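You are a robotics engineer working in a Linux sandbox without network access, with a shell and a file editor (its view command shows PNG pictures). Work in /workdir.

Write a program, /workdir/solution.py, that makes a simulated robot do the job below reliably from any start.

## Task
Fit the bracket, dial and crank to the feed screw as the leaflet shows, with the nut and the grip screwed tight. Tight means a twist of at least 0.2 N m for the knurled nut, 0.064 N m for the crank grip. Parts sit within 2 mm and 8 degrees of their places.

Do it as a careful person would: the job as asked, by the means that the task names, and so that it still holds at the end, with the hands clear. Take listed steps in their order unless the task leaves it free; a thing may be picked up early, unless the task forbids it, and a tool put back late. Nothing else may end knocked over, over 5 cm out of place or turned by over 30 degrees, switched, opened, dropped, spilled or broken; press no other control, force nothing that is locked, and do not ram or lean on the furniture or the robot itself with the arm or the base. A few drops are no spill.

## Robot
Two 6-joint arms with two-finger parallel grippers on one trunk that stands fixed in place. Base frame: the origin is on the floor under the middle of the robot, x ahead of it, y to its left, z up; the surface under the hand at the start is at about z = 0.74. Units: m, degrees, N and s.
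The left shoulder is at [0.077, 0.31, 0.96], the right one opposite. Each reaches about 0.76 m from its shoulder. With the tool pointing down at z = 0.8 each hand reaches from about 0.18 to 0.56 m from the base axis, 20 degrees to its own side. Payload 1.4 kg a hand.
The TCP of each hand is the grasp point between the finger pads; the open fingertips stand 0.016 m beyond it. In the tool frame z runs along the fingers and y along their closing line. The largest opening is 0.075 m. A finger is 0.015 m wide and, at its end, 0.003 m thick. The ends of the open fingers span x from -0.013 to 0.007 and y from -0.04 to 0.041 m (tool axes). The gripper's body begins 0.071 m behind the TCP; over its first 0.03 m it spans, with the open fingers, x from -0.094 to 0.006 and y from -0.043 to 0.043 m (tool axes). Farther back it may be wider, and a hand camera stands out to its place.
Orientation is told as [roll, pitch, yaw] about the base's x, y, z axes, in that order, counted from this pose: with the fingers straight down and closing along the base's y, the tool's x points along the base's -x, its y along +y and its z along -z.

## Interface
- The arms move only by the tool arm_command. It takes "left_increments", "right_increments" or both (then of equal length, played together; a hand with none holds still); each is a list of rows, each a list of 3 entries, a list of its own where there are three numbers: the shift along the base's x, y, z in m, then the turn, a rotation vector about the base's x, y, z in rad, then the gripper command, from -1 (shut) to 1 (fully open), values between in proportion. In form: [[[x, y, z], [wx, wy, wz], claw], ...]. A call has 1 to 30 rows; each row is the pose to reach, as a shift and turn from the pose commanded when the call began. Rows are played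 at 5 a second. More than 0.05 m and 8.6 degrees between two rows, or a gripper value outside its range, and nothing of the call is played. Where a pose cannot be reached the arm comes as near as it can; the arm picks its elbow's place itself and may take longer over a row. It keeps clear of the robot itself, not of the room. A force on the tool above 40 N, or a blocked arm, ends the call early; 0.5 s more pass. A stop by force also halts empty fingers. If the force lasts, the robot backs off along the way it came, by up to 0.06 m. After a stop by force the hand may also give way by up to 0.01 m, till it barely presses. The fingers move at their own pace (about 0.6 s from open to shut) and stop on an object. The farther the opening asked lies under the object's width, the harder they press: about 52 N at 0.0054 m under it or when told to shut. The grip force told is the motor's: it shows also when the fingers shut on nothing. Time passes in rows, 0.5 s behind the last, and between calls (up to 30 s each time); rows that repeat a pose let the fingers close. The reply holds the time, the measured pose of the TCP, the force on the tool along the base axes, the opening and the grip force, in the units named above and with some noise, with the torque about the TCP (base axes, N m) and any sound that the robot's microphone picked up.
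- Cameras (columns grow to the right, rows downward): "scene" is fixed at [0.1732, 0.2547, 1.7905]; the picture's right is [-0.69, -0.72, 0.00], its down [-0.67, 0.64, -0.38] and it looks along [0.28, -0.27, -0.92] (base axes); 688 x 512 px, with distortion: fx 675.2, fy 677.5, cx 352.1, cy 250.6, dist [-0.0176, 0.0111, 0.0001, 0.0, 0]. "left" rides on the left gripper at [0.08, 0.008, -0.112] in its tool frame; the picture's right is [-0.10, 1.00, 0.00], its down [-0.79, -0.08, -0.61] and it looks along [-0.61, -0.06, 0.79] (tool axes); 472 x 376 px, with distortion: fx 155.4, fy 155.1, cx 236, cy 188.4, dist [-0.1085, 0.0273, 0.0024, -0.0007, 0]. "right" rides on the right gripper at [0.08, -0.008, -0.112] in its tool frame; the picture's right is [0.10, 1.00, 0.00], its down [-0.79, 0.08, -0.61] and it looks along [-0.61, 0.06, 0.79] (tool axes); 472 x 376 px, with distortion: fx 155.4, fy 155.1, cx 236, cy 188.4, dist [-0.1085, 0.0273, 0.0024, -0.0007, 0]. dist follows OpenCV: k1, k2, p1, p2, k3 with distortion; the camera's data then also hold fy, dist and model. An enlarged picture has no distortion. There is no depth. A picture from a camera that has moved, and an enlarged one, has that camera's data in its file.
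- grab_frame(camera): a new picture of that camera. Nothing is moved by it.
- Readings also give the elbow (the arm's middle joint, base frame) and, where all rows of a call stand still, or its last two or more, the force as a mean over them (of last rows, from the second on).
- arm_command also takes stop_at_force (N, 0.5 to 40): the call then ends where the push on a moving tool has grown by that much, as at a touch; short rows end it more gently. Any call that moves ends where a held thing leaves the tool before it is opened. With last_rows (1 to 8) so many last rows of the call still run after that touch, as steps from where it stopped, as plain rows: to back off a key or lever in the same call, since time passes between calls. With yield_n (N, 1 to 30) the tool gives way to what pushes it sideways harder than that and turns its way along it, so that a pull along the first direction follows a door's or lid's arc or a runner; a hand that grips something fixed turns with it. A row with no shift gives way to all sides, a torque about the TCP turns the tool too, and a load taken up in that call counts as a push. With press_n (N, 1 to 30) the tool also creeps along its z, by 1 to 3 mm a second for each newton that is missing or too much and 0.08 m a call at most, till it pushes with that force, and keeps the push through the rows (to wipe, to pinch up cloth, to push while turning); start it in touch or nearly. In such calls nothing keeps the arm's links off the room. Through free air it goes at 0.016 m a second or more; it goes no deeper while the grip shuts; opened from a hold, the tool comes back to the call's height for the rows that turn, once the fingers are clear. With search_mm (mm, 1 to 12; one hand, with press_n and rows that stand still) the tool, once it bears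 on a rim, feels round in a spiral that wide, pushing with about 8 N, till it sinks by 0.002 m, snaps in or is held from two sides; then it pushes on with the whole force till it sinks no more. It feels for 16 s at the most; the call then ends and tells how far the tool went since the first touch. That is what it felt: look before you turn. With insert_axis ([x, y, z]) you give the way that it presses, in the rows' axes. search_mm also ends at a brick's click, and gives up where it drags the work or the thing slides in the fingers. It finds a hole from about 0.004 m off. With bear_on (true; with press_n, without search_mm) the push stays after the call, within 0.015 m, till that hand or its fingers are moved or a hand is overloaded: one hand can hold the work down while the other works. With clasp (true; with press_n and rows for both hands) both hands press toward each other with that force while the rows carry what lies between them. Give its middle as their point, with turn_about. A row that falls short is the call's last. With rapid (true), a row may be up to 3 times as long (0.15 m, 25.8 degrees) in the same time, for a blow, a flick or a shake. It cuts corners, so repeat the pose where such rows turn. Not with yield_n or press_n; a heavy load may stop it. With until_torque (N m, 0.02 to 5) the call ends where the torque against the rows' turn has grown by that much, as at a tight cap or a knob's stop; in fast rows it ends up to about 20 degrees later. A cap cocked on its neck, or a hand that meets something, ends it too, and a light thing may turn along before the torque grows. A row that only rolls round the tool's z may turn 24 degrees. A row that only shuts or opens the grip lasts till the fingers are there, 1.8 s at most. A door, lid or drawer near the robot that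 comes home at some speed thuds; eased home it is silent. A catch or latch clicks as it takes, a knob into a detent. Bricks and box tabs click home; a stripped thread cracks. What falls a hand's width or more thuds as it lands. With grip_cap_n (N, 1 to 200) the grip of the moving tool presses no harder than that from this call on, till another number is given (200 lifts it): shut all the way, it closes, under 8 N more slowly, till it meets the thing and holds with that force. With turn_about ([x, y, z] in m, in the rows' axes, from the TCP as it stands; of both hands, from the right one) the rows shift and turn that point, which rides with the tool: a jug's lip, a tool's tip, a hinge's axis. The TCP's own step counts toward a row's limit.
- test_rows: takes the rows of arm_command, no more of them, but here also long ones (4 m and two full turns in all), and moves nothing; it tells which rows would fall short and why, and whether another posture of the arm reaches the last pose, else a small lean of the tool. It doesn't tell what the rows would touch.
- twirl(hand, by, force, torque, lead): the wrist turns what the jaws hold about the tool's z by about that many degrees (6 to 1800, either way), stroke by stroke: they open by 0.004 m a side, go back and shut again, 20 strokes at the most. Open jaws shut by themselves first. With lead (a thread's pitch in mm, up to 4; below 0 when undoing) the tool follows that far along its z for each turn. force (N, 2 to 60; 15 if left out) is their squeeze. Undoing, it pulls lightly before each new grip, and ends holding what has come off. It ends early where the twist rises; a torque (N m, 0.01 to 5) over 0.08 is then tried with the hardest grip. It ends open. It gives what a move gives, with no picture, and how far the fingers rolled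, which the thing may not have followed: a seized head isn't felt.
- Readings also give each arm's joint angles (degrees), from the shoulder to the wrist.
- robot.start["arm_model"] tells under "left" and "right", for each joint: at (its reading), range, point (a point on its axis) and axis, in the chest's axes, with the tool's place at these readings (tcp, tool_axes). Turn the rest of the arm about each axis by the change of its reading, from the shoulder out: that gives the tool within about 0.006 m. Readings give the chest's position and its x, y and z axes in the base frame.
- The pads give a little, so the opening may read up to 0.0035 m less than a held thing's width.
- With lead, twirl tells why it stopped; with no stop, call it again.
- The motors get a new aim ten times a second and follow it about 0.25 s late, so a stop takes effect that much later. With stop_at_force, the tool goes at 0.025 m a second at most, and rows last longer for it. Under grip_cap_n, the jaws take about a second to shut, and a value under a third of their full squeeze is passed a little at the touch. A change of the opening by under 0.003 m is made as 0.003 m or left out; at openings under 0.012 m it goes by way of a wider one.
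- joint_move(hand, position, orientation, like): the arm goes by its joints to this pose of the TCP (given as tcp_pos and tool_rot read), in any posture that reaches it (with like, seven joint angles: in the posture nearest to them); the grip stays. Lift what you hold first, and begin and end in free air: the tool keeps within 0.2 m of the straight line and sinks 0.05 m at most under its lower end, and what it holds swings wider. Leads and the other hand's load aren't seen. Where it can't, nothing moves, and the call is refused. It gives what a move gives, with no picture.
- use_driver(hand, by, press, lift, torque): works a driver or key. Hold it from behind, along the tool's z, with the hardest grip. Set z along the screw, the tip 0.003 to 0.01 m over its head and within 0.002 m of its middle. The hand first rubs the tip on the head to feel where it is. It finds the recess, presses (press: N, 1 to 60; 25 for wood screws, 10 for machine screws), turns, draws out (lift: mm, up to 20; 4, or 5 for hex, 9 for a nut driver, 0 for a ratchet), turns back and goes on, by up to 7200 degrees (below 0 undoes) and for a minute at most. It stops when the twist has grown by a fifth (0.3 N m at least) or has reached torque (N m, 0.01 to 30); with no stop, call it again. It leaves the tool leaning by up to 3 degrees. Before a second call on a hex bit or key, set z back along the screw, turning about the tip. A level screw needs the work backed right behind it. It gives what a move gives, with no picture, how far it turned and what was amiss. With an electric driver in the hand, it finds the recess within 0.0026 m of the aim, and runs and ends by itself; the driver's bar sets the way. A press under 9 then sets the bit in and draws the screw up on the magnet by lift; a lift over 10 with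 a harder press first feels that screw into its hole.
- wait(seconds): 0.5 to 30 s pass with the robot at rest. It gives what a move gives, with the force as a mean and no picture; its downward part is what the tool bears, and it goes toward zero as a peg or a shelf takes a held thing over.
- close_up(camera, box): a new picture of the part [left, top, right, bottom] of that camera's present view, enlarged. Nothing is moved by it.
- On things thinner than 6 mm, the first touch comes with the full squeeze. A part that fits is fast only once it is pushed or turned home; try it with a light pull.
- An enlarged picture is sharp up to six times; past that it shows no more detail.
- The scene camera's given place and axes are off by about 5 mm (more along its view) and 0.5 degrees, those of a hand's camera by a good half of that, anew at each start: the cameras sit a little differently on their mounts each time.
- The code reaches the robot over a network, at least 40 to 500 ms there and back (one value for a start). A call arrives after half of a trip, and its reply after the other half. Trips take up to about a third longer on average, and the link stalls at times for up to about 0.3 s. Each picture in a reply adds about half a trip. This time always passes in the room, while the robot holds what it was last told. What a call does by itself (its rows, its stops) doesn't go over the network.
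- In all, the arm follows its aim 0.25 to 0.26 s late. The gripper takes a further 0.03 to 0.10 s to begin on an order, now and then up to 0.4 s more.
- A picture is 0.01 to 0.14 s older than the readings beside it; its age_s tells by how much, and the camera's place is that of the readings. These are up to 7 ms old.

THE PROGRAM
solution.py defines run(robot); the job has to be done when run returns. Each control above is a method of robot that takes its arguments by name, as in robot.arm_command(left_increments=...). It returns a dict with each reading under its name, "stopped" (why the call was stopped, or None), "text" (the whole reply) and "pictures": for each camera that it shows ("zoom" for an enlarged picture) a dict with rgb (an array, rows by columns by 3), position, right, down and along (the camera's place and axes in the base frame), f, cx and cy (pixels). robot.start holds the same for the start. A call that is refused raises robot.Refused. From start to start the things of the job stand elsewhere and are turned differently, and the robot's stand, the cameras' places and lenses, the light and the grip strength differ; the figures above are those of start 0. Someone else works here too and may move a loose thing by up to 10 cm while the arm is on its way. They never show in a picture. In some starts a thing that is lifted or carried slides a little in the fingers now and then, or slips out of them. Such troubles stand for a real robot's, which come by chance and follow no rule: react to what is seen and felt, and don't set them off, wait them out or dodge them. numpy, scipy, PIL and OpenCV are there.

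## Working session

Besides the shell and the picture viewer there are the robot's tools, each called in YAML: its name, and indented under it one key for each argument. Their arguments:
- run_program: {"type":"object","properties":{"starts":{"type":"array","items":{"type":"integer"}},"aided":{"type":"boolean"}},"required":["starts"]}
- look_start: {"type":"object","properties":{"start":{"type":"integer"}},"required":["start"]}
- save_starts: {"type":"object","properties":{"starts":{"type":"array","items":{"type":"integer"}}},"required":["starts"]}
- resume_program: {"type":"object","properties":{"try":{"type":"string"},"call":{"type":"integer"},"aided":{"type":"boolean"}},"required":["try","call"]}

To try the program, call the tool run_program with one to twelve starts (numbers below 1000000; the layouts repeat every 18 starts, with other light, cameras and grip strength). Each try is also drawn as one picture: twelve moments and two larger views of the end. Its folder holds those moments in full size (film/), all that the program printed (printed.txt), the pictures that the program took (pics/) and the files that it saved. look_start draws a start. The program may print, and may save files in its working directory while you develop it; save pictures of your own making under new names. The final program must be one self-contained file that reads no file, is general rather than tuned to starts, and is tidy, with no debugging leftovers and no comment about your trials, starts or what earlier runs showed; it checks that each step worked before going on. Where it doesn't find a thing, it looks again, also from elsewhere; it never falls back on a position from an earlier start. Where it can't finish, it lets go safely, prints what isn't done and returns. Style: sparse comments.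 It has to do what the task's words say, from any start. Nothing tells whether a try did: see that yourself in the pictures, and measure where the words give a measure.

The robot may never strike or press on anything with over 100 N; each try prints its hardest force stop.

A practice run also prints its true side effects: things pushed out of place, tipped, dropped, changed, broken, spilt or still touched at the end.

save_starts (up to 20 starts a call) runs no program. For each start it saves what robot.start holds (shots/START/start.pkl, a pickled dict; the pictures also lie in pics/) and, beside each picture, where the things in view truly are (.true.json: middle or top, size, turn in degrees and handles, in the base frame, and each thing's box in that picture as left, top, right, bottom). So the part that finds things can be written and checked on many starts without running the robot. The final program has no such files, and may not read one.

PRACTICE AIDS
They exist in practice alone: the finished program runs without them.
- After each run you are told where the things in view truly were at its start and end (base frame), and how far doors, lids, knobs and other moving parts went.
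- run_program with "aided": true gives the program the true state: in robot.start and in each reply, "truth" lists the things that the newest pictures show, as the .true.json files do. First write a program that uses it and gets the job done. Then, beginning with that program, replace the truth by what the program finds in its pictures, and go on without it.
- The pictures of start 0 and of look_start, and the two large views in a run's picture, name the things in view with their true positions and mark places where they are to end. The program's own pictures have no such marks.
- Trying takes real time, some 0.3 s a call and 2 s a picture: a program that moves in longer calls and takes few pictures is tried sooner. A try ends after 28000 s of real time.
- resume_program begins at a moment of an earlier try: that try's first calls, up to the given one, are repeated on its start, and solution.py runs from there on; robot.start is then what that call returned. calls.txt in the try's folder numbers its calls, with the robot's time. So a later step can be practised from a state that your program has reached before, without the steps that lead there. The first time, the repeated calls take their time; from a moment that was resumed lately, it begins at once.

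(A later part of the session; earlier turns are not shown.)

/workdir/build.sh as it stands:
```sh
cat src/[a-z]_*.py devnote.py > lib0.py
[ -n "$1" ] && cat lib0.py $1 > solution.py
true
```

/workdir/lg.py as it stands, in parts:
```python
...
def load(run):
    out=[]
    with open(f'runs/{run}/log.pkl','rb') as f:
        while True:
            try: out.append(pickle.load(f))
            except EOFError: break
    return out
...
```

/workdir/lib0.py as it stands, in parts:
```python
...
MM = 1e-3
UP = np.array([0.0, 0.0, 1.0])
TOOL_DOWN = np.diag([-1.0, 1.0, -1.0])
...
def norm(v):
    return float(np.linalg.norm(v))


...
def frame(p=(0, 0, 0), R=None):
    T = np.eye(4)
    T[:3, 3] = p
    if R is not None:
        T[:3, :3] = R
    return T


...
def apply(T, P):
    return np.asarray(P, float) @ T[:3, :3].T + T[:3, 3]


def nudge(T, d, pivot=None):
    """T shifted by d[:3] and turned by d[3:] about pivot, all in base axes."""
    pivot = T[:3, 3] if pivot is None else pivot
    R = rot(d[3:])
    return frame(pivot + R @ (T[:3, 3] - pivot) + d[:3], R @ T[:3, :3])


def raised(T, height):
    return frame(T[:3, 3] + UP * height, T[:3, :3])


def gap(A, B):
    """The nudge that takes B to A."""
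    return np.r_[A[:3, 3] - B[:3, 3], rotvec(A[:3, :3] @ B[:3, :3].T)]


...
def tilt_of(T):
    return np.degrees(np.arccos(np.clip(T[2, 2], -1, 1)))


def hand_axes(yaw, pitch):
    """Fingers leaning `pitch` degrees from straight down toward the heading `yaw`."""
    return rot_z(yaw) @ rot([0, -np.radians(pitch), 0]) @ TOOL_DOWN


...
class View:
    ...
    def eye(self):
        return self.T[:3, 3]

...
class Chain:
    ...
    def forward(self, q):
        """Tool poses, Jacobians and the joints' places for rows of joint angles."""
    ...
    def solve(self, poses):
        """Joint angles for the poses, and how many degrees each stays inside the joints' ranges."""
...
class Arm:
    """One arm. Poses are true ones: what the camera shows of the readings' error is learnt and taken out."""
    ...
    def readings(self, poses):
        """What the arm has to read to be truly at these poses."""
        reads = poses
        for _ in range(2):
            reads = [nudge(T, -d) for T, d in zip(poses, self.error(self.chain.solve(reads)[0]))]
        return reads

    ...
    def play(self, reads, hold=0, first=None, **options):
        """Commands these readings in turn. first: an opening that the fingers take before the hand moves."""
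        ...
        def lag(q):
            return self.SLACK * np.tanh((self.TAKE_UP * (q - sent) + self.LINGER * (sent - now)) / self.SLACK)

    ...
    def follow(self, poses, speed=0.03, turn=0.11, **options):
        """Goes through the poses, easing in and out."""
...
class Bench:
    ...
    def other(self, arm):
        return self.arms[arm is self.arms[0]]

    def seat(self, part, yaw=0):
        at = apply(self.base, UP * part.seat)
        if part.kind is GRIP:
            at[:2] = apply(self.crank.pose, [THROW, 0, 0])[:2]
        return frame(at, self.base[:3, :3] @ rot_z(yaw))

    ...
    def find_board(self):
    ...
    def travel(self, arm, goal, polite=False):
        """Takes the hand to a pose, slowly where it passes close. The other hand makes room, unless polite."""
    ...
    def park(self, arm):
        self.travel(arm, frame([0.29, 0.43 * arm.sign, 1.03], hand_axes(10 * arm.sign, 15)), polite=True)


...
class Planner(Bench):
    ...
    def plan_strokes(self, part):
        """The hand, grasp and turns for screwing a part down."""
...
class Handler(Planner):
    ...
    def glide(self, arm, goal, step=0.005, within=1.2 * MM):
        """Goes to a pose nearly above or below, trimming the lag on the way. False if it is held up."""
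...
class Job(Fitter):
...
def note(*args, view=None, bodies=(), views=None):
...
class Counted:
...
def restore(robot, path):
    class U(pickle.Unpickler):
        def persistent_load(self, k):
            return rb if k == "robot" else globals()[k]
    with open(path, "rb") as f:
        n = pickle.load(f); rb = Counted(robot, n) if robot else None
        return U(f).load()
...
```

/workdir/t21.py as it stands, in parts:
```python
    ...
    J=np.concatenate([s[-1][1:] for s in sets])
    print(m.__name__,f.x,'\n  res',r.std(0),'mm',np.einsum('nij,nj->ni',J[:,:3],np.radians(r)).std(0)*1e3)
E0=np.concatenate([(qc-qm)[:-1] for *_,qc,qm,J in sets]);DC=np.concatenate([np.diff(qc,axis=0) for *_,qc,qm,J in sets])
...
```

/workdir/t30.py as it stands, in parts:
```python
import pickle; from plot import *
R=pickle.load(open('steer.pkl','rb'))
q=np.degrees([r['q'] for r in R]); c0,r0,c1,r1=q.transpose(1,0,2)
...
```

View /tmp/a.png

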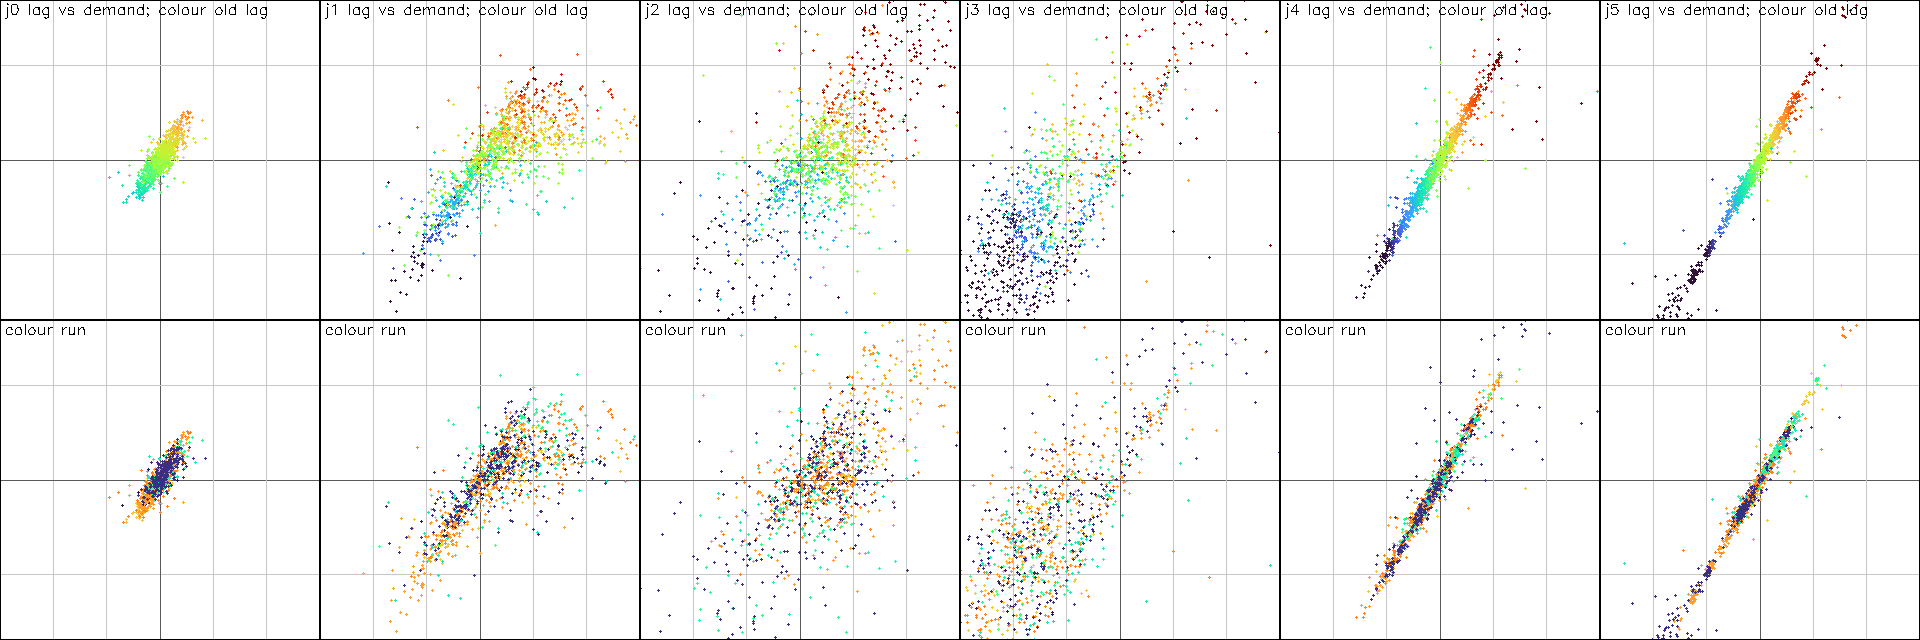

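```bash
cd /workdir && cat > t31.py <<'E'
import pickle,numpy as np
np.set_printoptions(precision=2,suppress=True,linewidth=200)
R=pickle.load(open('steer.pkl','rb'))
q=np.degrees([r['q'] for r in R]); c0,r0,c1,r1=q.transpose(1,0,2)
p=np.degrees([r['prev'] for r in R])
J=np.array([r['J'][:3] for r in R])*np.radians(1)*1e3
step,old,new=c1-c0,c0-r0,c1-r1
S=np.array([0.56, 0.5, 1.46, 0.89, 0.67, 0.65]);T=np.array([0.18, 0.49, 0.18, 0.93, 0.79, 0.91]);Lg=np.array([0.74, 0.62, 0.44, 0.87, 0.79, 0.89])
def rep(name,pred,m=slice(None)):
    e=np.einsum('nij,nj->ni',J,new-pred)[m]
    print(name,'mean',e.mean(0),'rms',np.sqrt((e**2).mean(0)),'mad',1.48*np.median(np.abs(e-np.median(e,0)),0),'joint',1.48*np.median(np.abs(new-pred)[m],0))
rep('now',S*np.tanh((T*step+Lg*old)/S))
def lin(X,show=False):
    out=np.zeros_like(new)
    for j in range(6):
        w=np.ones(len(X))
        for _ in range(6):
            b=np.linalg.solve((X.T*w)@X+1e-3*np.eye(X.shape[1]),(X.T*w)@new[:,j]); r=new[:,j]-X@b; w=1/(1+(r/(2*np.median(np.abs(r))*1.48))**2)
        out[:,j]=X@b
        if show: print(j,b)
    return out
one=np.ones((len(R),1))
rep('lin',lin(np.c_[step,old,one],True))
rep('lin+tanh',lin(np.c_[step,old,one,np.tanh(step/.3),np.tanh((step+old)/.6)]))
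pstep=p[:,2]-p[:,0]; pold=p[:,0]-p[:,1]
rep('+prev',lin(np.c_[step,old,one,np.tanh(step/.3),np.tanh((step+old)/.6),np.tanh(pstep/.5),np.clip(pold,-2,2)]))
print(np.percentile([r['gap'] for r in R],[5,25,50,75,95]))
for r in range(600,625): print(R[r]['pfn'][:5],round(R[r]['dt'],1),step[r,1:4],old[r,1:4],new[r,1:4],(r1-r0)[r,1:4],J[r]@new[r])
E
python3 t31.py
```

```text
now mean [-0.1   0.16  0.85] rms [1.81 1.07 2.13] mad [1.4  0.83 1.76] joint [0.07 0.25 0.37 0.64 0.16 0.11]
0 [ 0.01  0.01  0.01  0.    0.1   0.06  0.92 -0.01  0.    0.    0.   -0.   -0.  ]
1 [ 0.14  0.33  0.21  0.18  0.06 -0.03 -0.05  0.76 -0.07 -0.02 -0.01 -0.03 -0.07]
2 [-0.22 -0.4  -0.37 -0.38 -0.    0.02 -0.03  0.02  0.86  0.02 -0.04  0.05  0.03]
3 [ 0.31  0.66  0.72  0.79 -0.07  0.11  0.03  0.02  0.07  0.93  0.08 -0.06  0.04]
4 [-0.07  0.01  0.01  0.01  0.76 -0.08 -0.03  0.01  0.01  0.01  0.98 -0.   -0.  ]
5 [-0.09  0.    0.    0.01 -0.02  0.76 -0.04 -0.   -0.    0.    0.    0.97 -0.  ]
lin mean [ 0.04  0.   -0.02] rms [0.94 0.66 1.59] mad [0.64 0.54 1.32] joint [0.05 0.17 0.28 0.33 0.06 0.06]
lin+tanh mean [ 0.01 -0.   -0.06] rms [0.89 0.66 1.45] mad [0.61 0.54 1.18] joint [0.05 0.15 0.26 0.3  0.06 0.05]
+prev mean [ 0.   -0.01 -0.05] rms [0.85 0.64 1.41] mad [0.6  0.5  1.15] joint [0.05 0.14 0.24 0.27 0.06 0.05]
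[0. 0. 0. 0. 0.]
steer 1.0 [ 0.35  0.31 -0.86] [-0.79  1.45 -1.07] [-0.66  1.7  -1.44] [ 0.22  0.06 -0.49] [-1.82 -1.23 -1.81]
steer 1.0 [ 0.17  1.09 -1.09] [-0.66  1.7  -1.44] [-0.68  1.47 -0.91] [ 0.19  1.32 -1.62] [-2.91 -1.13 -1.24]
steer 0.9 [ 0.09  0.79 -1.  ] [-0.68  1.47 -0.91] [-0.79  1.65 -1.14] [ 0.19  0.61 -0.77] [-2.75 -1.1  -0.93]
steer 1.0 [ 0.12  0.97 -1.04] [-0.79  1.65 -1.14] [-0.47  0.79 -0.37] [-0.19  1.84 -1.81] [-2.68 -1.88 -0.01]
steer 1.0 [ 0.43  0.37 -0.86] [-0.47  0.79 -0.37] [-0.61  1.08 -0.89] [ 0.56  0.08 -0.34] [-1.78 -1.78  0.54]
steer 0.9 [ 0.01  0.75 -0.87] [-0.61  1.08 -0.89] [-0.58  1.47 -1.26] [-0.02  0.36 -0.5 ] [-2.07 -1.43 -1.46]
steer 1.0 [ 0.42  0.92 -1.03] [-0.58  1.47 -1.26] [-0.34  0.97 -0.66] [ 0.17  1.42 -1.63] [-2.2  -1.02 -1.83]
steer 1.0 [ 0.34  0.41 -0.87] [-0.34  0.97 -0.66] [-0.78  1.43 -1.08] [ 0.78 -0.05 -0.44] [-2.34 -1.3   0.47]
steer 0.9 [-0.14  0.8  -0.8 ] [-0.78  1.43 -1.08] [-0.87  1.85 -1.38] [-0.05  0.38 -0.5 ] [-3.39 -1.78 -0.64]
steer 1.0 [ 0.38  0.84 -1.  ] [-0.87  1.85 -1.38] [-0.3   0.57 -0.18] [-0.19  2.13 -2.19] [-3.01 -2.4  -0.54]
steer 1.0 [ 0.72  0.05 -0.78] [-0.3   0.57 -0.18] [-0.14  0.55 -0.51] [ 0.56  0.07 -0.45] [-1.79 -2.19 -1.36]
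steer 0.9 [ 0.24  0.43 -0.8 ] [-0.14  0.55 -0.51] [-0.37  1.   -0.92] [ 0.47 -0.02 -0.39] [-2.06 -2.19 -1.18]
follo 1.2 [ 0.69  0.35 -0.25] [-0.1   0.67  0.69] [-0.01  0.71  0.81] [ 0.6   0.31 -0.38] [-8.06  0.27 -5.41]
steer 1.0 [ 1.56 -0.14 -1.76] [-0.01  0.71  0.81] [-0.15  0.99  0.11] [ 1.7  -0.41 -1.07] [-7.29 -0.61 -4.25]
steer 1.0 [ 1.21  0.6  -1.72] [-0.15  0.99  0.11] [-0.18  1.11  0.33] [ 1.24  0.48 -1.93] [-8.57  0.93 -4.99]
steer 0.9 [ 1.27  0.48 -1.71] [-0.18  1.11  0.33] [-0.07  1.07  0.2 ] [ 1.17  0.52 -1.58] [-8.26  0.8  -5.17]
steer 1.0 [ 1.36  0.3  -1.67] [-0.07  1.07  0.2 ] [-0.2   1.07  0.32] [ 1.48  0.3  -1.79] [-8.26  1.05 -4.38]
steer 1.0 [ 1.22  0.33 -1.59] [-0.2   1.07  0.32] [-0.1   0.97  0.38] [ 1.12  0.42 -1.64] [-8.16  0.93 -4.65]
steer 1.0 [-0.8   0.69 -0.11] [-0.1   0.97  0.38] [-0.45  0.94  0.44] [-0.45  0.72 -0.18] [-6.9   1.18 -2.19]
follo 1.5 [-0.84  1.51 -0.86] [ 0.13 -0.38  1.42] [-0.64  0.57  0.7 ] [-0.07  0.55 -0.14] [-4.66  0.58  0.87]
steer 1.0 [ 0.19  0.73 -1.14] [-0.64  0.57  0.7 ] [-0.57  1.37  0.02] [ 0.12 -0.07 -0.46] [-4.94  0.3  -3.65]
steer 1.0 [-0.49  1.12 -0.34] [-0.57  1.37  0.02] [-0.94  1.51  0.24] [-0.12  0.98 -0.56] [-6.08  0.92 -1.37]
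steer 0.9 [-0.11  1.05 -1.15] [-0.94  1.51  0.24] [-0.99  1.85  0.06] [-0.06  0.72 -0.96] [-6.93  0.28 -2.68]
steer 1.0 [-0.24  1.51 -1.18] [-0.99  1.85  0.06] [-1.03  1.64  0.09] [-0.2   1.71 -1.21] [-6.17  0.74 -0.96]
steer 0.9 [-0.61  1.03 -0.16] [-1.03  1.64  0.09] [-0.96  1.21  0.52] [-0.68  1.46 -0.58] [-6.29  0.74  0.23]
```

```bash
cd /workdir && cat >> t31.py <<'E'
print('-----')
J6=np.array([r['J'] for r in R])*np.radians(1)*np.array([1e3]*3+[57.3]*3)[:,None]
def axes(j):
    t=j[:3,0]/np.linalg.norm(j[:3,0]); rad=np.cross(t,[0,0,1]); A=np.array([rad,t,[0,0,1]]); return np.kron(np.eye(2),A)
A=np.array([axes(j) for j in J6]); JA=A@J6
cs,co,cn=(np.einsum('nij,nj->ni',JA,v) for v in (step,old,new))
def linc(X,show=False,name=''):
    out=np.zeros_like(cn)
    for j in range(6):
        w=np.ones(len(X))
        for _ in range(6):
            b=np.linalg.solve((X.T*w)@X+1e-3*np.eye(X.shape[1]),(X.T*w)@cn[:,j]); r=cn[:,j]-X@b; w=1/(1+(r/(2*np.median(np.abs(r))*1.48))**2)
        out[:,j]=X@b
        if show: print(j,b)
    e=cn-out; print(name,'rms',np.sqrt((e**2).mean(0)),'mad',1.48*np.median(np.abs(e),0)); return e
e=cn-co; print('persist rms',np.sqrt((e**2).mean(0)),'mad',1.48*np.median(np.abs(e),0))
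e=linc(np.c_[cs,co,one],True,'cart')
st=np.array([r['pfn']=='steer' for r in R])
for nm,m in [('after steer',st),('after other',~st),('big z',st&(cs[:,2]<-5)),('mid z',st&(cs[:,2]<-2.5)&(cs[:,2]>=-5)),('small',st&(np.abs(cs[:,2])<2.5)),('elbow<50',st&(r0[:,2]<50)),('elbow>80',st&(r0[:,2]>80))]:
    print(nm,m.sum(),'mean',e[m].mean(0)[:3],'rms',np.sqrt((e[m]**2).mean(0))[:3])
print('mean lag',cn.mean(0),cn.std(0))
E
python3 t31.py | sed -n '/-----/,$p'; cat runs/034*/notes.txt | grep "  glide" | python3 -c "
import sys,re,numpy as np
a=np.array([[float(x) for x in re.findall(r'\[(.*?)\]',l)[0].split()] for l in sys.stdin]); print(len(a),a.mean(0).round(2),np.sqrt((a**2).mean(0)).round(2),1.48*np.median(np.abs(a),0))"
```

```text
-----
persist rms [1.14 0.51 1.86 0.15 0.35 0.1 ] mad [0.71 0.45 1.29 0.04 0.25 0.08]
0 [ 0.25  0.03 -0.    0.46 -0.01  0.07  0.93  0.01 -0.01 -0.01 -0.09 -0.04  0.02]
1 [-0.02  0.06  0.01  0.21 -0.15  0.26  0.02  0.93  0.01 -0.01  0.07  0.01  0.05]
2 [-0.02 -0.07  0.18  1.23 -0.25  0.83 -0.01 -0.06  0.81  0.14  0.02  0.01  0.73]
3 [ 0.   -0.    0.    0.69 -0.02 -0.02 -0.    0.    0.    0.98 -0.01  0.    0.  ]
4 [ 0.   -0.01 -0.    0.08  0.57  0.13 -0.02  0.01  0.   -0.02  0.89 -0.   -0.02]
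5 [-0.    0.01  0.   -0.03 -0.01  0.1  -0.   -0.    0.    0.01 -0.01  0.97 -0.  ]
cart rms [1.03 0.49 1.63 0.15 0.3  0.1 ] mad [0.67 0.44 1.28 0.03 0.2  0.08]
after steer 1094 mean [-0.01 -0.01 -0.01] rms [0.97 0.45 1.63]
after other 106 mean [0.07 0.1  0.27] rms [1.46 0.81 1.69]
big z 413 mean [-0.06 -0.    0.07] rms [0.9  0.46 1.5 ]
mid z 299 mean [ 0.07 -0.02 -0.16] rms [0.82 0.43 1.42]
small 311 mean [ 0.01 -0.02 -0.13] rms [1.   0.42 1.83]
elbow<50 106 mean [-0.05  0.    0.35] rms [1.45 0.52 2.69]
elbow>80 458 mean [-0.06 -0.01 -0.02] rms [0.84 0.43 1.1 ]
mean lag [ 0.52  0.4   0.62 -0.03 -0.15 -0.01] [3.16 1.43 2.97 0.41 0.9  0.62]
1200 [-0.09  0.02 -0.03  0.06 -0.33 -0.03] [1.14 0.8  1.61 0.55 0.69 0.56] [0.888 0.592 1.332 0.444 0.592 0.592]
```

```bash
cd /workdir && cat > e24.py <<'E'


def run(robot):
    job = Job(Counted(robot)); job.find_board()
    nut = job.parts[8]; nut.seat = 0.2
    for p in job.parts[:8]: p.pose, p.fitted = job.seat(p, -90), True
    arm, G, yaws = job.plan_strokes(nut)
    job.park(job.other(arm))
    note("strokes", arm.side, tilt_of(G @ frame(R=TOOL_DOWN)), yaws[0], yaws[-1])
    yaws = np.linspace(yaws[0], yaws[-1], 25)
    reads = arm.readings([job.seat(nut, y) @ G for y in yaws])
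    job.travel(arm, raised(job.seat(nut, yaws[12]) @ G, 0.01))
    q = arm.chain.solve(reads)[0]
    arm.play(reads[12::-1], hold=1)
    for ff in (0, 0.5):
        for way in (1, -1):
            qq, rr = q[::way], reads[::way]
            lead = ff * arm.SLACK * np.tanh(np.gradient(qq, axis=0) / np.radians(0.5))
            cmd = list(arm.chain.forward(qq + lead)[0])
            for k in range(0, 24, 2):
                arm.play(cmd[k + 1:k + 3], hold=2)
                note("SWEEP", ff, way, k + 2, gap(rr[k + 2], arm.read), "M", arm.moment[2])
    for n in range(2):
        for way in (1, -1):
            rr = reads[::way]
            arm.play(rr[1:], hold=0); a = gap(rr[-1], arm.read); m = arm.moment[2]
            arm.play(rr[-1:], hold=1); note("FULL", way, a, gap(rr[-1], arm.read), m, arm.moment[2])
E
sh build.sh e24.py
```

```text
(no output)
```

run_program:
  starts: [36,46]
  aided: true

```text
start 36: the program ran to its end; ended at 119 s after 63 calls; force stops 0; side effects: none; picture: runs/035_start36/film.png
truly, at the start (base frame, m): thrust race middle [0.365, 0.025, 0.766], turned -90.0 degrees; thrust race middle [0.365, 0.085, 0.766], turned -90.0 degrees; screw bracket middle [0.44, 0.041, 0.765], turned 139.0 degrees; dial hub middle [0.365, 0.239, 0.768], turned -8.0 degrees; graduated dial middle [0.541, 0.21, 0.764], turned -85.0 degrees; fibre washer middle [0.365, -0.195, 0.764], turned -90.0 degrees; crank arm middle [0.48, -0.249, 0.768], turned -90.0 degrees; black washer middle [0.365, -0.26, 0.764], turned -90.0 degrees; knurled nut middle [0.556, -0.176, 0.763], turned -171.0 degrees; crank grip middle [0.48, -0.355, 0.788], turned -90.0 degrees
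truly, at the end (base frame, m): thrust race middle [0.365, 0.025, 0.766], turned -90.0 degrees; thrust race middle [0.365, 0.085, 0.766], turned -90.0 degrees; screw bracket middle [0.44, 0.041, 0.765], turned 139.0 degrees; dial hub middle [0.365, 0.239, 0.768], turned -8.0 degrees; graduated dial middle [0.541, 0.21, 0.764], turned -85.0 degrees; fibre washer middle [0.365, -0.195, 0.764], turned -90.0 degrees; crank arm middle [0.48, -0.249, 0.768], turned -90.0 degrees; black washer middle [0.365, -0.26, 0.764], turned -90.0 degrees; knurled nut middle [0.556, -0.176, 0.763], turned -171.0 degrees; crank grip middle [0.48, -0.355, 0.788], turned -90.0 degrees; feed screw middle [0.48, -0.085, 0.845], turned -90.0 degrees; feed screw board middle [0.445, -0.085, 0.758], turned -90.0 degrees; leaflet middle [0.728, -0.051, 0.873], turned -90.0 degrees

start 46: the program ran to its end; ended at 113 s after 63 calls; force stops 0; side effects: none; picture: runs/035_start46/film.png
truly, at the start (base frame, m): thrust race middle [0.465, 0.025, 0.766], turned -90.0 degrees; thrust race middle [0.465, 0.085, 0.766], turned -90.0 degrees; screw bracket middle [0.395, -0.065, 0.761], turned 95.0 degrees; dial hub middle [0.599, 0.207, 0.768], turned -16.0 degrees; graduated dial middle [0.503, 0.201, 0.764], turned 172.0 degrees; fibre washer middle [0.465, -0.195, 0.764], turned -90.0 degrees; crank arm middle [0.58, -0.249, 0.768], turned -90.0 degrees; black washer middle [0.465, -0.26, 0.764], turned -90.0 degrees; knurled nut middle [0.528, -0.477, 0.747], turned 59.0 degrees; crank grip middle [0.58, -0.355, 0.788], turned -90.0 degrees; feed screw middle [0.58, -0.085, 0.845], turned -90.0 degrees; feed screw board middle [0.545, -0.085, 0.758], turned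 -90.0 degrees
truly, at the end (base frame, m): thrust race middle [0.465, 0.025, 0.766], turned -90.0 degrees; thrust race middle [0.465, 0.085, 0.766], turned -90.0 degrees; screw bracket middle [0.395, -0.065, 0.761], turned 95.0 degrees; dial hub middle [0.599, 0.207, 0.768], turned -16.0 degrees; graduated dial middle [0.503, 0.201, 0.764], turned 172.0 degrees; fibre washer middle [0.465, -0.195, 0.764], turned -90.0 degrees; crank arm middle [0.58, -0.249, 0.768], turned -90.0 degrees; black washer middle [0.465, -0.26, 0.764], turned -90.0 degrees; knurled nut middle [0.528, -0.477, 0.747], turned 59.0 degrees; crank grip middle [0.58, -0.355, 0.788], turned -90.0 degrees; feed screw middle [0.58, -0.085, 0.845], turned -90.0 degrees; feed screw board middle [0.545, -0.085, 0.758], turned -90.0 degrees; leaflet middle [0.851, -0.06, 0.873], turned -80.0 degrees
```

```bash
cd /workdir && paste <(grep "SWEEP\|FULL\|strokes" runs/035_start36/notes.txt | cut -d' ' -f3- | cut -c1-80| awk '{printf "%-62s\n",$0}') <(grep "SWEEP\|FULL\|strokes" runs/035_start46/notes.txt | cut -d' ' -f3-)
```

```text
right 45.0 100.0 -40.0                                        	right 75.0 90.0 -45.0
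0 1 2 [1.7 -1.1 1.6 -0.5 -0.5 -0.7] M 0.040                   	0 1 2 [1.1 0.3 3.7 -0.0 -0.6 -0.5] M 0.020
0 1 4 [1.9 -0.8 1.6 -0.2 -0.4 -0.7] M 0.060                   	0 1 4 [0.9 0.4 4.9 -0.1 -0.6 -0.6] M 0.070
0 1 6 [1.6 -0.7 2.2 -0.2 -0.4 -0.6] M 0.060                   	0 1 6 [0.9 0.3 5.2 0.5 -0.7 -0.6] M 0.080
0 1 8 [2.3 -0.7 2.6 0.1 -0.6 -0.7] M 0.050                    	0 1 8 [1.1 -0.5 4.9 0.5 -0.8 -0.4] M 0.040
0 1 10 [1.8 -0.5 2.8 0.3 -0.6 -0.7] M 0.070                   	0 1 10 [0.8 -0.6 5.9 0.7 -0.8 -0.4] M 0.040
0 1 12 [1.8 -0.6 3.4 0.3 -0.5 -0.7] M 0.060                   	0 1 12 [1.3 -0.2 5.5 0.8 -0.7 -0.8] M 0.010
0 1 14 [1.3 -0.8 2.1 -0.0 -0.3 -0.9] M 0.040                  	0 1 14 [0.2 -0.7 -2.7 -0.0 0.4 -0.4] M 0.040
0 1 16 [-0.3 -2.3 -2.0 -0.2 0.3 -0.8] M 0.080                 	0 1 16 [0.2 -1.6 -2.7 0.0 0.8 -0.7] M 0.090
0 1 18 [-0.7 -2.4 -1.8 -0.4 0.2 -0.6] M 0.060                 	0 1 18 [-0.9 -2.3 -2.6 0.0 0.6 -0.8] M 0.080
0 1 20 [0.2 -2.0 -1.3 -0.2 0.3 -0.7] M 0.070                  	0 1 20 [-0.8 -1.4 -2.3 -0.1 0.2 -0.5] M 0.060
0 1 22 [-0.1 -1.5 -0.2 -0.3 0.1 -0.5] M 0.060                 	0 1 22 [-1.3 -1.6 -1.4 -0.3 -0.0 -0.8] M 0.040
0 1 24 [0.5 -1.9 -0.5 -0.5 -0.1 -0.5] M 0.060                 	0 1 24 [-1.3 -1.5 -0.2 -0.8 -0.2 -0.2] M 0.030
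0 -1 2 [-0.1 1.6 1.8 0.5 0.0 0.5] M -0.070                    	0 -1 2 [0.2 1.5 3.2 0.4 -0.3 0.5] M -0.040
0 -1 4 [0.7 1.1 2.2 0.5 -0.3 0.7] M -0.070                    	0 -1 4 [0.7 0.7 3.8 0.6 -0.5 0.7] M -0.060
0 -1 6 [1.5 0.9 2.5 0.4 -0.2 0.4] M -0.080                    	0 -1 6 [-0.6 0.5 4.5 0.3 -0.5 0.5] M -0.050
0 -1 8 [1.1 1.5 2.9 0.3 -0.4 0.9] M -0.090                    	0 -1 8 [-0.0 1.4 4.8 0.0 -0.7 0.7] M -0.040
0 -1 10 [1.0 0.8 2.4 0.3 -0.5 0.9] M -0.060                   	0 -1 10 [0.3 1.6 4.8 0.0 -0.9 0.7] M -0.010
0 -1 12 [1.0 1.2 3.0 0.3 -0.6 0.8] M -0.050                   	0 -1 12 [0.0 1.2 5.2 -0.2 -1.1 0.6] M -0.020
0 -1 14 [-2.0 -0.4 -1.7 -0.0 0.7 0.7] M -0.070                	0 -1 14 [-1.0 -0.0 -3.2 -0.5 0.4 0.6] M -0.040
0 -1 16 [-1.9 0.7 -1.8 -0.2 0.5 0.7] M -0.070                 	0 -1 16 [-1.7 0.8 -3.8 -0.4 0.5 0.7] M -0.050
0 -1 18 [-1.4 0.5 -1.5 -0.1 0.6 0.8] M -0.050                 	0 -1 18 [-1.9 0.3 -3.6 -0.3 0.7 0.8] M -0.050
0 -1 20 [-1.3 0.4 -1.5 0.2 0.3 0.7] M -0.060                  	0 -1 20 [-1.3 1.0 -2.9 -0.4 0.4 0.9] M -0.070
0 -1 22 [-1.3 0.5 -0.6 0.4 0.4 0.7] M -0.030                  	0 -1 22 [-1.7 0.3 -1.8 0.3 0.4 0.6] M -0.080
0 -1 24 [-1.2 0.4 -0.8 0.4 0.2 0.5] M -0.060                  	0 -1 24 [-1.7 0.1 -0.3 0.5 0.4 0.6] M -0.060
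0.500 1 2 [3.0 -1.5 4.1 -0.3 -0.8 -0.4] M 0.020               	0.500 1 2 [3.6 -1.7 5.6 -0.1 -1.1 -0.3] M 0.070
0.500 1 4 [3.0 -2.1 3.7 0.0 -0.7 -0.5] M 0.050                	0.500 1 4 [3.8 -1.7 4.7 0.2 -0.8 -0.5] M 0.080
0.500 1 6 [3.6 -1.6 4.6 -0.0 -0.8 -0.7] M 0.060               	0.500 1 6 [3.8 -2.6 5.5 0.5 -0.9 -0.6] M 0.050
0.500 1 8 [3.7 -1.3 4.6 0.2 -0.7 -0.3] M 0.030                	0.500 1 8 [4.1 -2.1 5.8 0.4 -0.8 -0.4] M 0.030
0.500 1 10 [4.0 -1.9 4.5 0.4 -0.5 -0.5] M 0.060               	0.500 1 10 [3.7 -1.0 7.1 0.4 -1.0 -0.4] M 0.030
0.500 1 12 [3.6 -1.4 4.8 0.3 -1.0 -0.5] M 0.040               	0.500 1 12 [2.0 -2.0 5.9 0.6 -0.8 -0.5] M 0.070
0.500 1 14 [-1.2 -4.8 -4.4 -0.5 0.5 -0.7] M 0.090             	0.500 1 14 [-0.9 -3.5 -4.8 -0.2 0.7 -0.7] M 0.070
0.500 1 16 [-1.8 -4.8 -4.4 -0.6 0.6 -0.4] M 0.070             	0.500 1 16 [-1.3 -3.8 -4.0 -0.3 0.4 -0.7] M 0.050
0.500 1 18 [-1.2 -4.3 -4.2 -0.4 0.4 -0.7] M 0.060             	0.500 1 18 [-1.1 -4.3 -4.4 -0.3 0.8 -0.7] M 0.060
0.500 1 20 [-0.7 -4.5 -2.8 -0.4 0.6 -0.5] M 0.070             	0.500 1 20 [-0.7 -4.4 -4.4 -0.2 0.8 -0.6] M 0.060
0.500 1 22 [-0.9 -3.4 -2.8 -0.4 0.4 -0.5] M 0.080             	0.500 1 22 [-1.2 -3.0 -3.0 -0.7 0.2 -0.5] M 0.080
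0.500 1 24 [-0.5 -3.4 -2.6 -0.4 0.1 -0.4] M 0.050             	0.500 1 24 [-0.7 -2.0 -1.2 -0.5 0.3 -0.6] M 0.060
0.500 -1 2 [0.5 3.1 3.5 0.5 -0.1 0.6] M -0.060                	0.500 -1 2 [1.3 4.4 6.0 0.7 -0.5 0.7] M -0.070
0.500 -1 4 [0.8 3.3 4.3 0.7 -0.3 0.7] M -0.040                	0.500 -1 4 [1.8 4.2 6.1 0.6 -0.5 0.6] M -0.070
0.500 -1 6 [1.3 3.3 4.1 0.5 -0.3 0.5] M -0.070                	0.500 -1 6 [1.0 3.7 5.9 0.5 -0.8 0.5] M -0.070
0.500 -1 8 [1.0 2.8 4.4 0.5 -0.6 0.5] M -0.070                	0.500 -1 8 [1.7 3.5 6.4 0.4 -1.0 0.3] M -0.010
0.500 -1 10 [1.5 2.7 4.3 0.2 -0.5 0.4] M -0.090               	0.500 -1 10 [2.0 4.3 7.1 0.5 -0.9 0.8] M -0.040
0.500 -1 12 [-1.8 1.7 0.1 -0.0 -0.1 0.5] M -0.050             	0.500 -1 12 [0.0 3.1 7.0 0.3 -1.1 0.6] M -0.050
0.500 -1 14 [-4.3 0.9 -4.3 -0.3 0.5 0.5] M -0.060             	0.500 -1 14 [-3.8 2.3 -5.3 -0.6 0.6 0.8] M -0.030
0.500 -1 16 [-4.3 1.1 -4.4 -0.3 0.6 0.6] M -0.070             	0.500 -1 16 [-3.7 2.6 -4.8 -0.2 0.7 0.6] M -0.080
0.500 -1 18 [-3.4 1.3 -3.4 -0.1 0.8 1.0] M -0.060             	0.500 -1 18 [-3.7 2.8 -4.3 -0.1 0.9 0.8] M -0.080
0.500 -1 20 [-3.6 1.0 -3.4 -0.2 0.7 0.6] M -0.050             	0.500 -1 20 [-3.5 2.3 -4.3 -0.3 0.7 0.6] M -0.070
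0.500 -1 22 [-2.4 0.6 -2.7 -0.1 0.6 0.3] M -0.080             	0.500 -1 22 [-4.3 1.9 -3.6 0.1 0.8 0.7] M -0.080
0.500 -1 24 [-1.8 0.7 -2.2 0.2 0.4 0.3] M -0.040              	0.500 -1 24 [-2.6 0.9 -1.5 0.3 0.8 0.5] M -0.040
1 [-0.7 -2.0 -0.6 -0.5 -0.1 -0.5] [0.3 -1.7 -0.9 -0.4 -0.3 -0.4] 0.030 0.020	1 [-10.3 -9.5 -3.3 -2.4 1.4 -1.4] [-0.7 -0.9 0.3 -0.6 -0.6 -0.3] 0.030 0.020
-1 [-4.2 -0.1 -1.1 0.4 0.5 1.0] [-0.3 1.1 1.4 0.5 -0.2 0.6] -0.060 -0.020	-1 [-11.8 -0.1 -2.5 0.4 2.2 1.5] [-1.3 0.3 -0.2 0.5 0.2 0.6] -0.040 -0.040
1 [-3.2 -5.2 -0.8 -0.9 0.3 -1.6] [0.4 -1.5 -0.4 -0.4 -0.0 -0.5] 0.040 0.010	1 [-8.4 -8.6 -1.8 -2.1 1.2 -1.5] [-0.9 -1.7 0.4 -0.5 -0.2 -0.5] 0.060 0.030
-1 [-6.3 -0.6 -1.3 0.1 1.3 1.5] [-1.1 0.7 -0.8 0.3 0.4 0.2] -0.030 -0.040	-1 [-12.4 0.3 -2.8 0.5 2.3 1.7] [-1.3 1.0 -0.2 0.7 0.2 0.6] -0.030 -0.050
```

```bash
cd /workdir && cat > t32.py <<'E'
exec(open('lg.py').read())
np.set_printoptions(precision=2,suppress=True,linewidth=200)
for run,st in [('035_start36','034_start36'),('035_start46','034_start46')]:
    L=load(run); job=restore(None,f'runs/{st}/state_p8_0.pkl'); arm=job.arms[1]
    R=[r for r in L if r[0]=='play' and r[2]=='run' and len(r[5])==2]
    q=np.degrees(arm.chain.solve([T for r in R for T in (r[5][0],r[5][1],r[9])])[0]).reshape(-1,3,6)
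    v=q[:,1]-q[:,0]; lag=q[:,1]-q[:,2]
    for j in range(6):
        m=np.abs(v[:,j])>.4
        b=np.linalg.lstsq(np.c_[np.sign(v[m,j]),v[m,j],np.ones(m.sum())],lag[m,j],rcond=None)[0]
        print(run,j,b,np.std(lag[m,j]-np.c_[np.sign(v[m,j]),v[m,j],np.ones(m.sum())]@b).round(2))
E
python3 t32.py
```

```text
035_start36 0 [ 0.03  0.   -0.06] 0.07
035_start36 1 [ 0.21  0.03 -0.04] 0.13
035_start36 2 [ 0.08  0.02 -0.05] 0.24
035_start36 3 [0.51 0.01 0.05] 0.25
035_start36 4 [ 0.67 -0.02 -0.03] 0.16
035_start36 5 [ 0.37  0.03 -0.07] 0.11
035_start46 0 [ 0.05 -0.01  0.01] 0.07
035_start46 1 [ 0.26  0.05 -0.06] 0.24
035_start46 2 [ 0.1   0.04 -0.07] 0.53
035_start46 3 [0.74 0.03 0.11] 0.58
035_start46 4 [ 0.93 -0.05 -0.03] 0.17
035_start46 5 [ 0.5   0.02 -0.01] 0.29
```

```bash
cd /workdir && cat > e25.py <<'E'


def steer2(self, want):
    point = self.held[:3, 3] if self.load else np.zeros(3)
    sent, now, goal = (apply(T, point) for T in (self.command, self.read, want))
    lag = np.clip(A * (sent - now) + B * (goal - now), -0.008, 0.008) + UP * C * MM
    return self.play([nudge(want, np.r_[lag, 0, 0, 0])], hold=H)

def run(robot):
    global A, B, C, H
    job = Job(Counted(robot)); job.find_board()
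    p = job.parts[0]; old = Arm.steer
    job.park(job.arms[0]); arm = job.arms[1]
    for heading, pitch in [(30, 45), (70, 45), (-10, 60)]:
        T = frame(apply(job.base, [0, 0, 0.215]), hand_axes(heading, pitch))
        for name, fn, A, B, C, H in [("old", old, 0, 0, 0, 1), ("a", steer2, .9, .1, .4, 1), ("b", steer2, 1, 0, 0, 1), ("c", steer2, .9, .1, .4, 3)]:
            Arm.steer = fn
            for dx in (0.002, -0.002):
                job.travel(arm, raised(T, 0.06)); arm.follow([nudge(T, np.r_[dx, dx, 0.045, 0, 0, 0])], hold=2)
                note("CASE", name)
                job.glide(arm, raised(T, 0.03)); job.glide(arm, raised(T, 0.01)); job.glide(arm, T, 0.003)
E
sh build.sh e25.py
```

```text
(no output)
```

run_program:
  starts: [36,46]
  aided: true

```text
start 36: the program ran to its end; ended at 461 s after 348 calls; force stops 0; side effects: none; picture: runs/036_start36/film.png
truly, at the start (base frame, m): thrust race middle [0.365, 0.025, 0.766], turned -90.0 degrees; thrust race middle [0.365, 0.085, 0.766], turned -90.0 degrees; screw bracket middle [0.44, 0.041, 0.765], turned 139.0 degrees; dial hub middle [0.365, 0.239, 0.768], turned -8.0 degrees; graduated dial middle [0.541, 0.21, 0.764], turned -85.0 degrees; fibre washer middle [0.365, -0.195, 0.764], turned -90.0 degrees; crank arm middle [0.48, -0.249, 0.768], turned -90.0 degrees; black washer middle [0.365, -0.26, 0.764], turned -90.0 degrees; knurled nut middle [0.556, -0.176, 0.763], turned -171.0 degrees; crank grip middle [0.48, -0.355, 0.788], turned -90.0 degrees
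truly, at the end (base frame, m): thrust race middle [0.365, 0.025, 0.766], turned -90.0 degrees; thrust race middle [0.365, 0.085, 0.766], turned -90.0 degrees; screw bracket middle [0.44, 0.041, 0.765], turned 139.0 degrees; dial hub middle [0.365, 0.239, 0.768], turned -8.0 degrees; graduated dial middle [0.541, 0.21, 0.764], turned -85.0 degrees; fibre washer middle [0.365, -0.195, 0.764], turned -90.0 degrees; crank arm middle [0.48, -0.249, 0.768], turned -90.0 degrees; black washer middle [0.365, -0.26, 0.764], turned -90.0 degrees; knurled nut middle [0.556, -0.176, 0.763], turned -171.0 degrees; crank grip middle [0.48, -0.355, 0.788], turned -90.0 degrees; feed screw middle [0.48, -0.085, 0.845], turned -90.0 degrees; feed screw board middle [0.445, -0.085, 0.758], turned -90.0 degrees; leaflet middle [0.728, -0.051, 0.873], turned -90.0 degrees

start 46: the program crashed; ended at 165 s after 134 calls; force stops 0; side effects: none; picture: runs/036_start46/film.png
truly, at the start (base frame, m): thrust race middle [0.465, 0.025, 0.766], turned -90.0 degrees; thrust race middle [0.465, 0.085, 0.766], turned -90.0 degrees; screw bracket middle [0.395, -0.065, 0.761], turned 95.0 degrees; dial hub middle [0.599, 0.207, 0.768], turned -16.0 degrees; graduated dial middle [0.503, 0.201, 0.764], turned 172.0 degrees; fibre washer middle [0.465, -0.195, 0.764], turned -90.0 degrees; crank arm middle [0.58, -0.249, 0.768], turned -90.0 degrees; black washer middle [0.465, -0.26, 0.764], turned -90.0 degrees; knurled nut middle [0.528, -0.477, 0.747], turned 59.0 degrees; crank grip middle [0.58, -0.355, 0.788], turned -90.0 degrees; feed screw middle [0.58, -0.085, 0.845], turned -90.0 degrees; feed screw board middle [0.545, -0.085, 0.758], turned -90.0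 degrees
truly, at the end (base frame, m): thrust race middle [0.465, 0.025, 0.766], turned -90.0 degrees; thrust race middle [0.465, 0.085, 0.766], turned -90.0 degrees; screw bracket middle [0.395, -0.065, 0.761], turned 95.0 degrees; dial hub middle [0.599, 0.207, 0.768], turned -16.0 degrees; graduated dial middle [0.503, 0.201, 0.764], turned 172.0 degrees; fibre washer middle [0.465, -0.195, 0.764], turned -90.0 degrees; crank arm middle [0.58, -0.249, 0.768], turned -90.0 degrees; black washer middle [0.465, -0.26, 0.764], turned -90.0 degrees; knurled nut middle [0.528, -0.477, 0.747], turned 59.0 degrees; crank grip middle [0.58, -0.355, 0.788], turned -90.0 degrees; feed screw middle [0.58, -0.085, 0.845], turned -90.0 degrees; feed screw board middle [0.545, -0.085, 0.758], turned -90.0 degrees; leaflet middle [0.851, -0.06, 0.873], turned -80.0 degrees
Traceback (most recent call last):
  File "solution.py", line 1997, in run
    job.travel(arm, raised(T, 0.06)); arm.follow([nudge(T, np.r_[dx, dx, 0.045, 0, 0, 0])], hold=2)
    ~~~~~~~~~~^^^^^^^^^^^^^^^^^^^^^^
  File "solution.py", line 1244, in travel
    raise Trouble(f"the {arm.side} arm can't reach where it has to go")
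<run_path>.Trouble: the right arm can't reach where it has to go
```

```bash
cd /workdir && for s in 36 46; do cat runs/036_start$s/notes.txt | python3 -c "
import sys,re,numpy as np
D={}
for l in sys.stdin:
    if 'CASE' in l: k=l.split()[-1]; n=0
    if '  glide' in l:
        n+=1
        if n>1: D.setdefault(k,[]).append([float(x) for x in re.findall(r'\[(.*?)\]',l)[0].split()])
for k,a in D.items():
    a=np.array(a); print(k,len(a),a.mean(0).round(2)[:3],np.sqrt((a**2).mean(0)).round(2),np.percentile(np.hypot(a[:,0],a[:,1]),[50,90]).round(2))"; done
```

```text
old 67 [-0.15 -0.07 -0.25] [0.57 0.43 1.09 0.21 0.33 0.46] [0.51 1.29]
a 71 [ 0.02  0.06 -0.19] [0.36 0.43 0.85 0.22 0.36 0.39] [0.5  0.81]
b 65 [-0.04 -0.03 -0.12] [0.35 0.38 0.81 0.23 0.35 0.33] [0.45 0.75]
c 68 [-0.04  0.06 -0.11] [0.44 0.38 0.74 0.2  0.3  0.3 ] [0.54 0.85]
old 28 [-0.06 -0.03 -0.33] [0.68 0.76 1.68 0.15 0.54 0.49] [0.77 1.43]
a 24 [0.07 0.04 0.23] [0.57 0.42 1.61 0.37 0.93 0.41] [0.58 1.13]
b 30 [-0.07  0.   -0.03] [0.72 0.48 1.32 0.32 0.75 0.34] [0.67 1.33]
c 23 [0.02 0.08 0.28] [0.41 0.33 1.57 0.38 0.88 0.31] [0.5  0.79]
```

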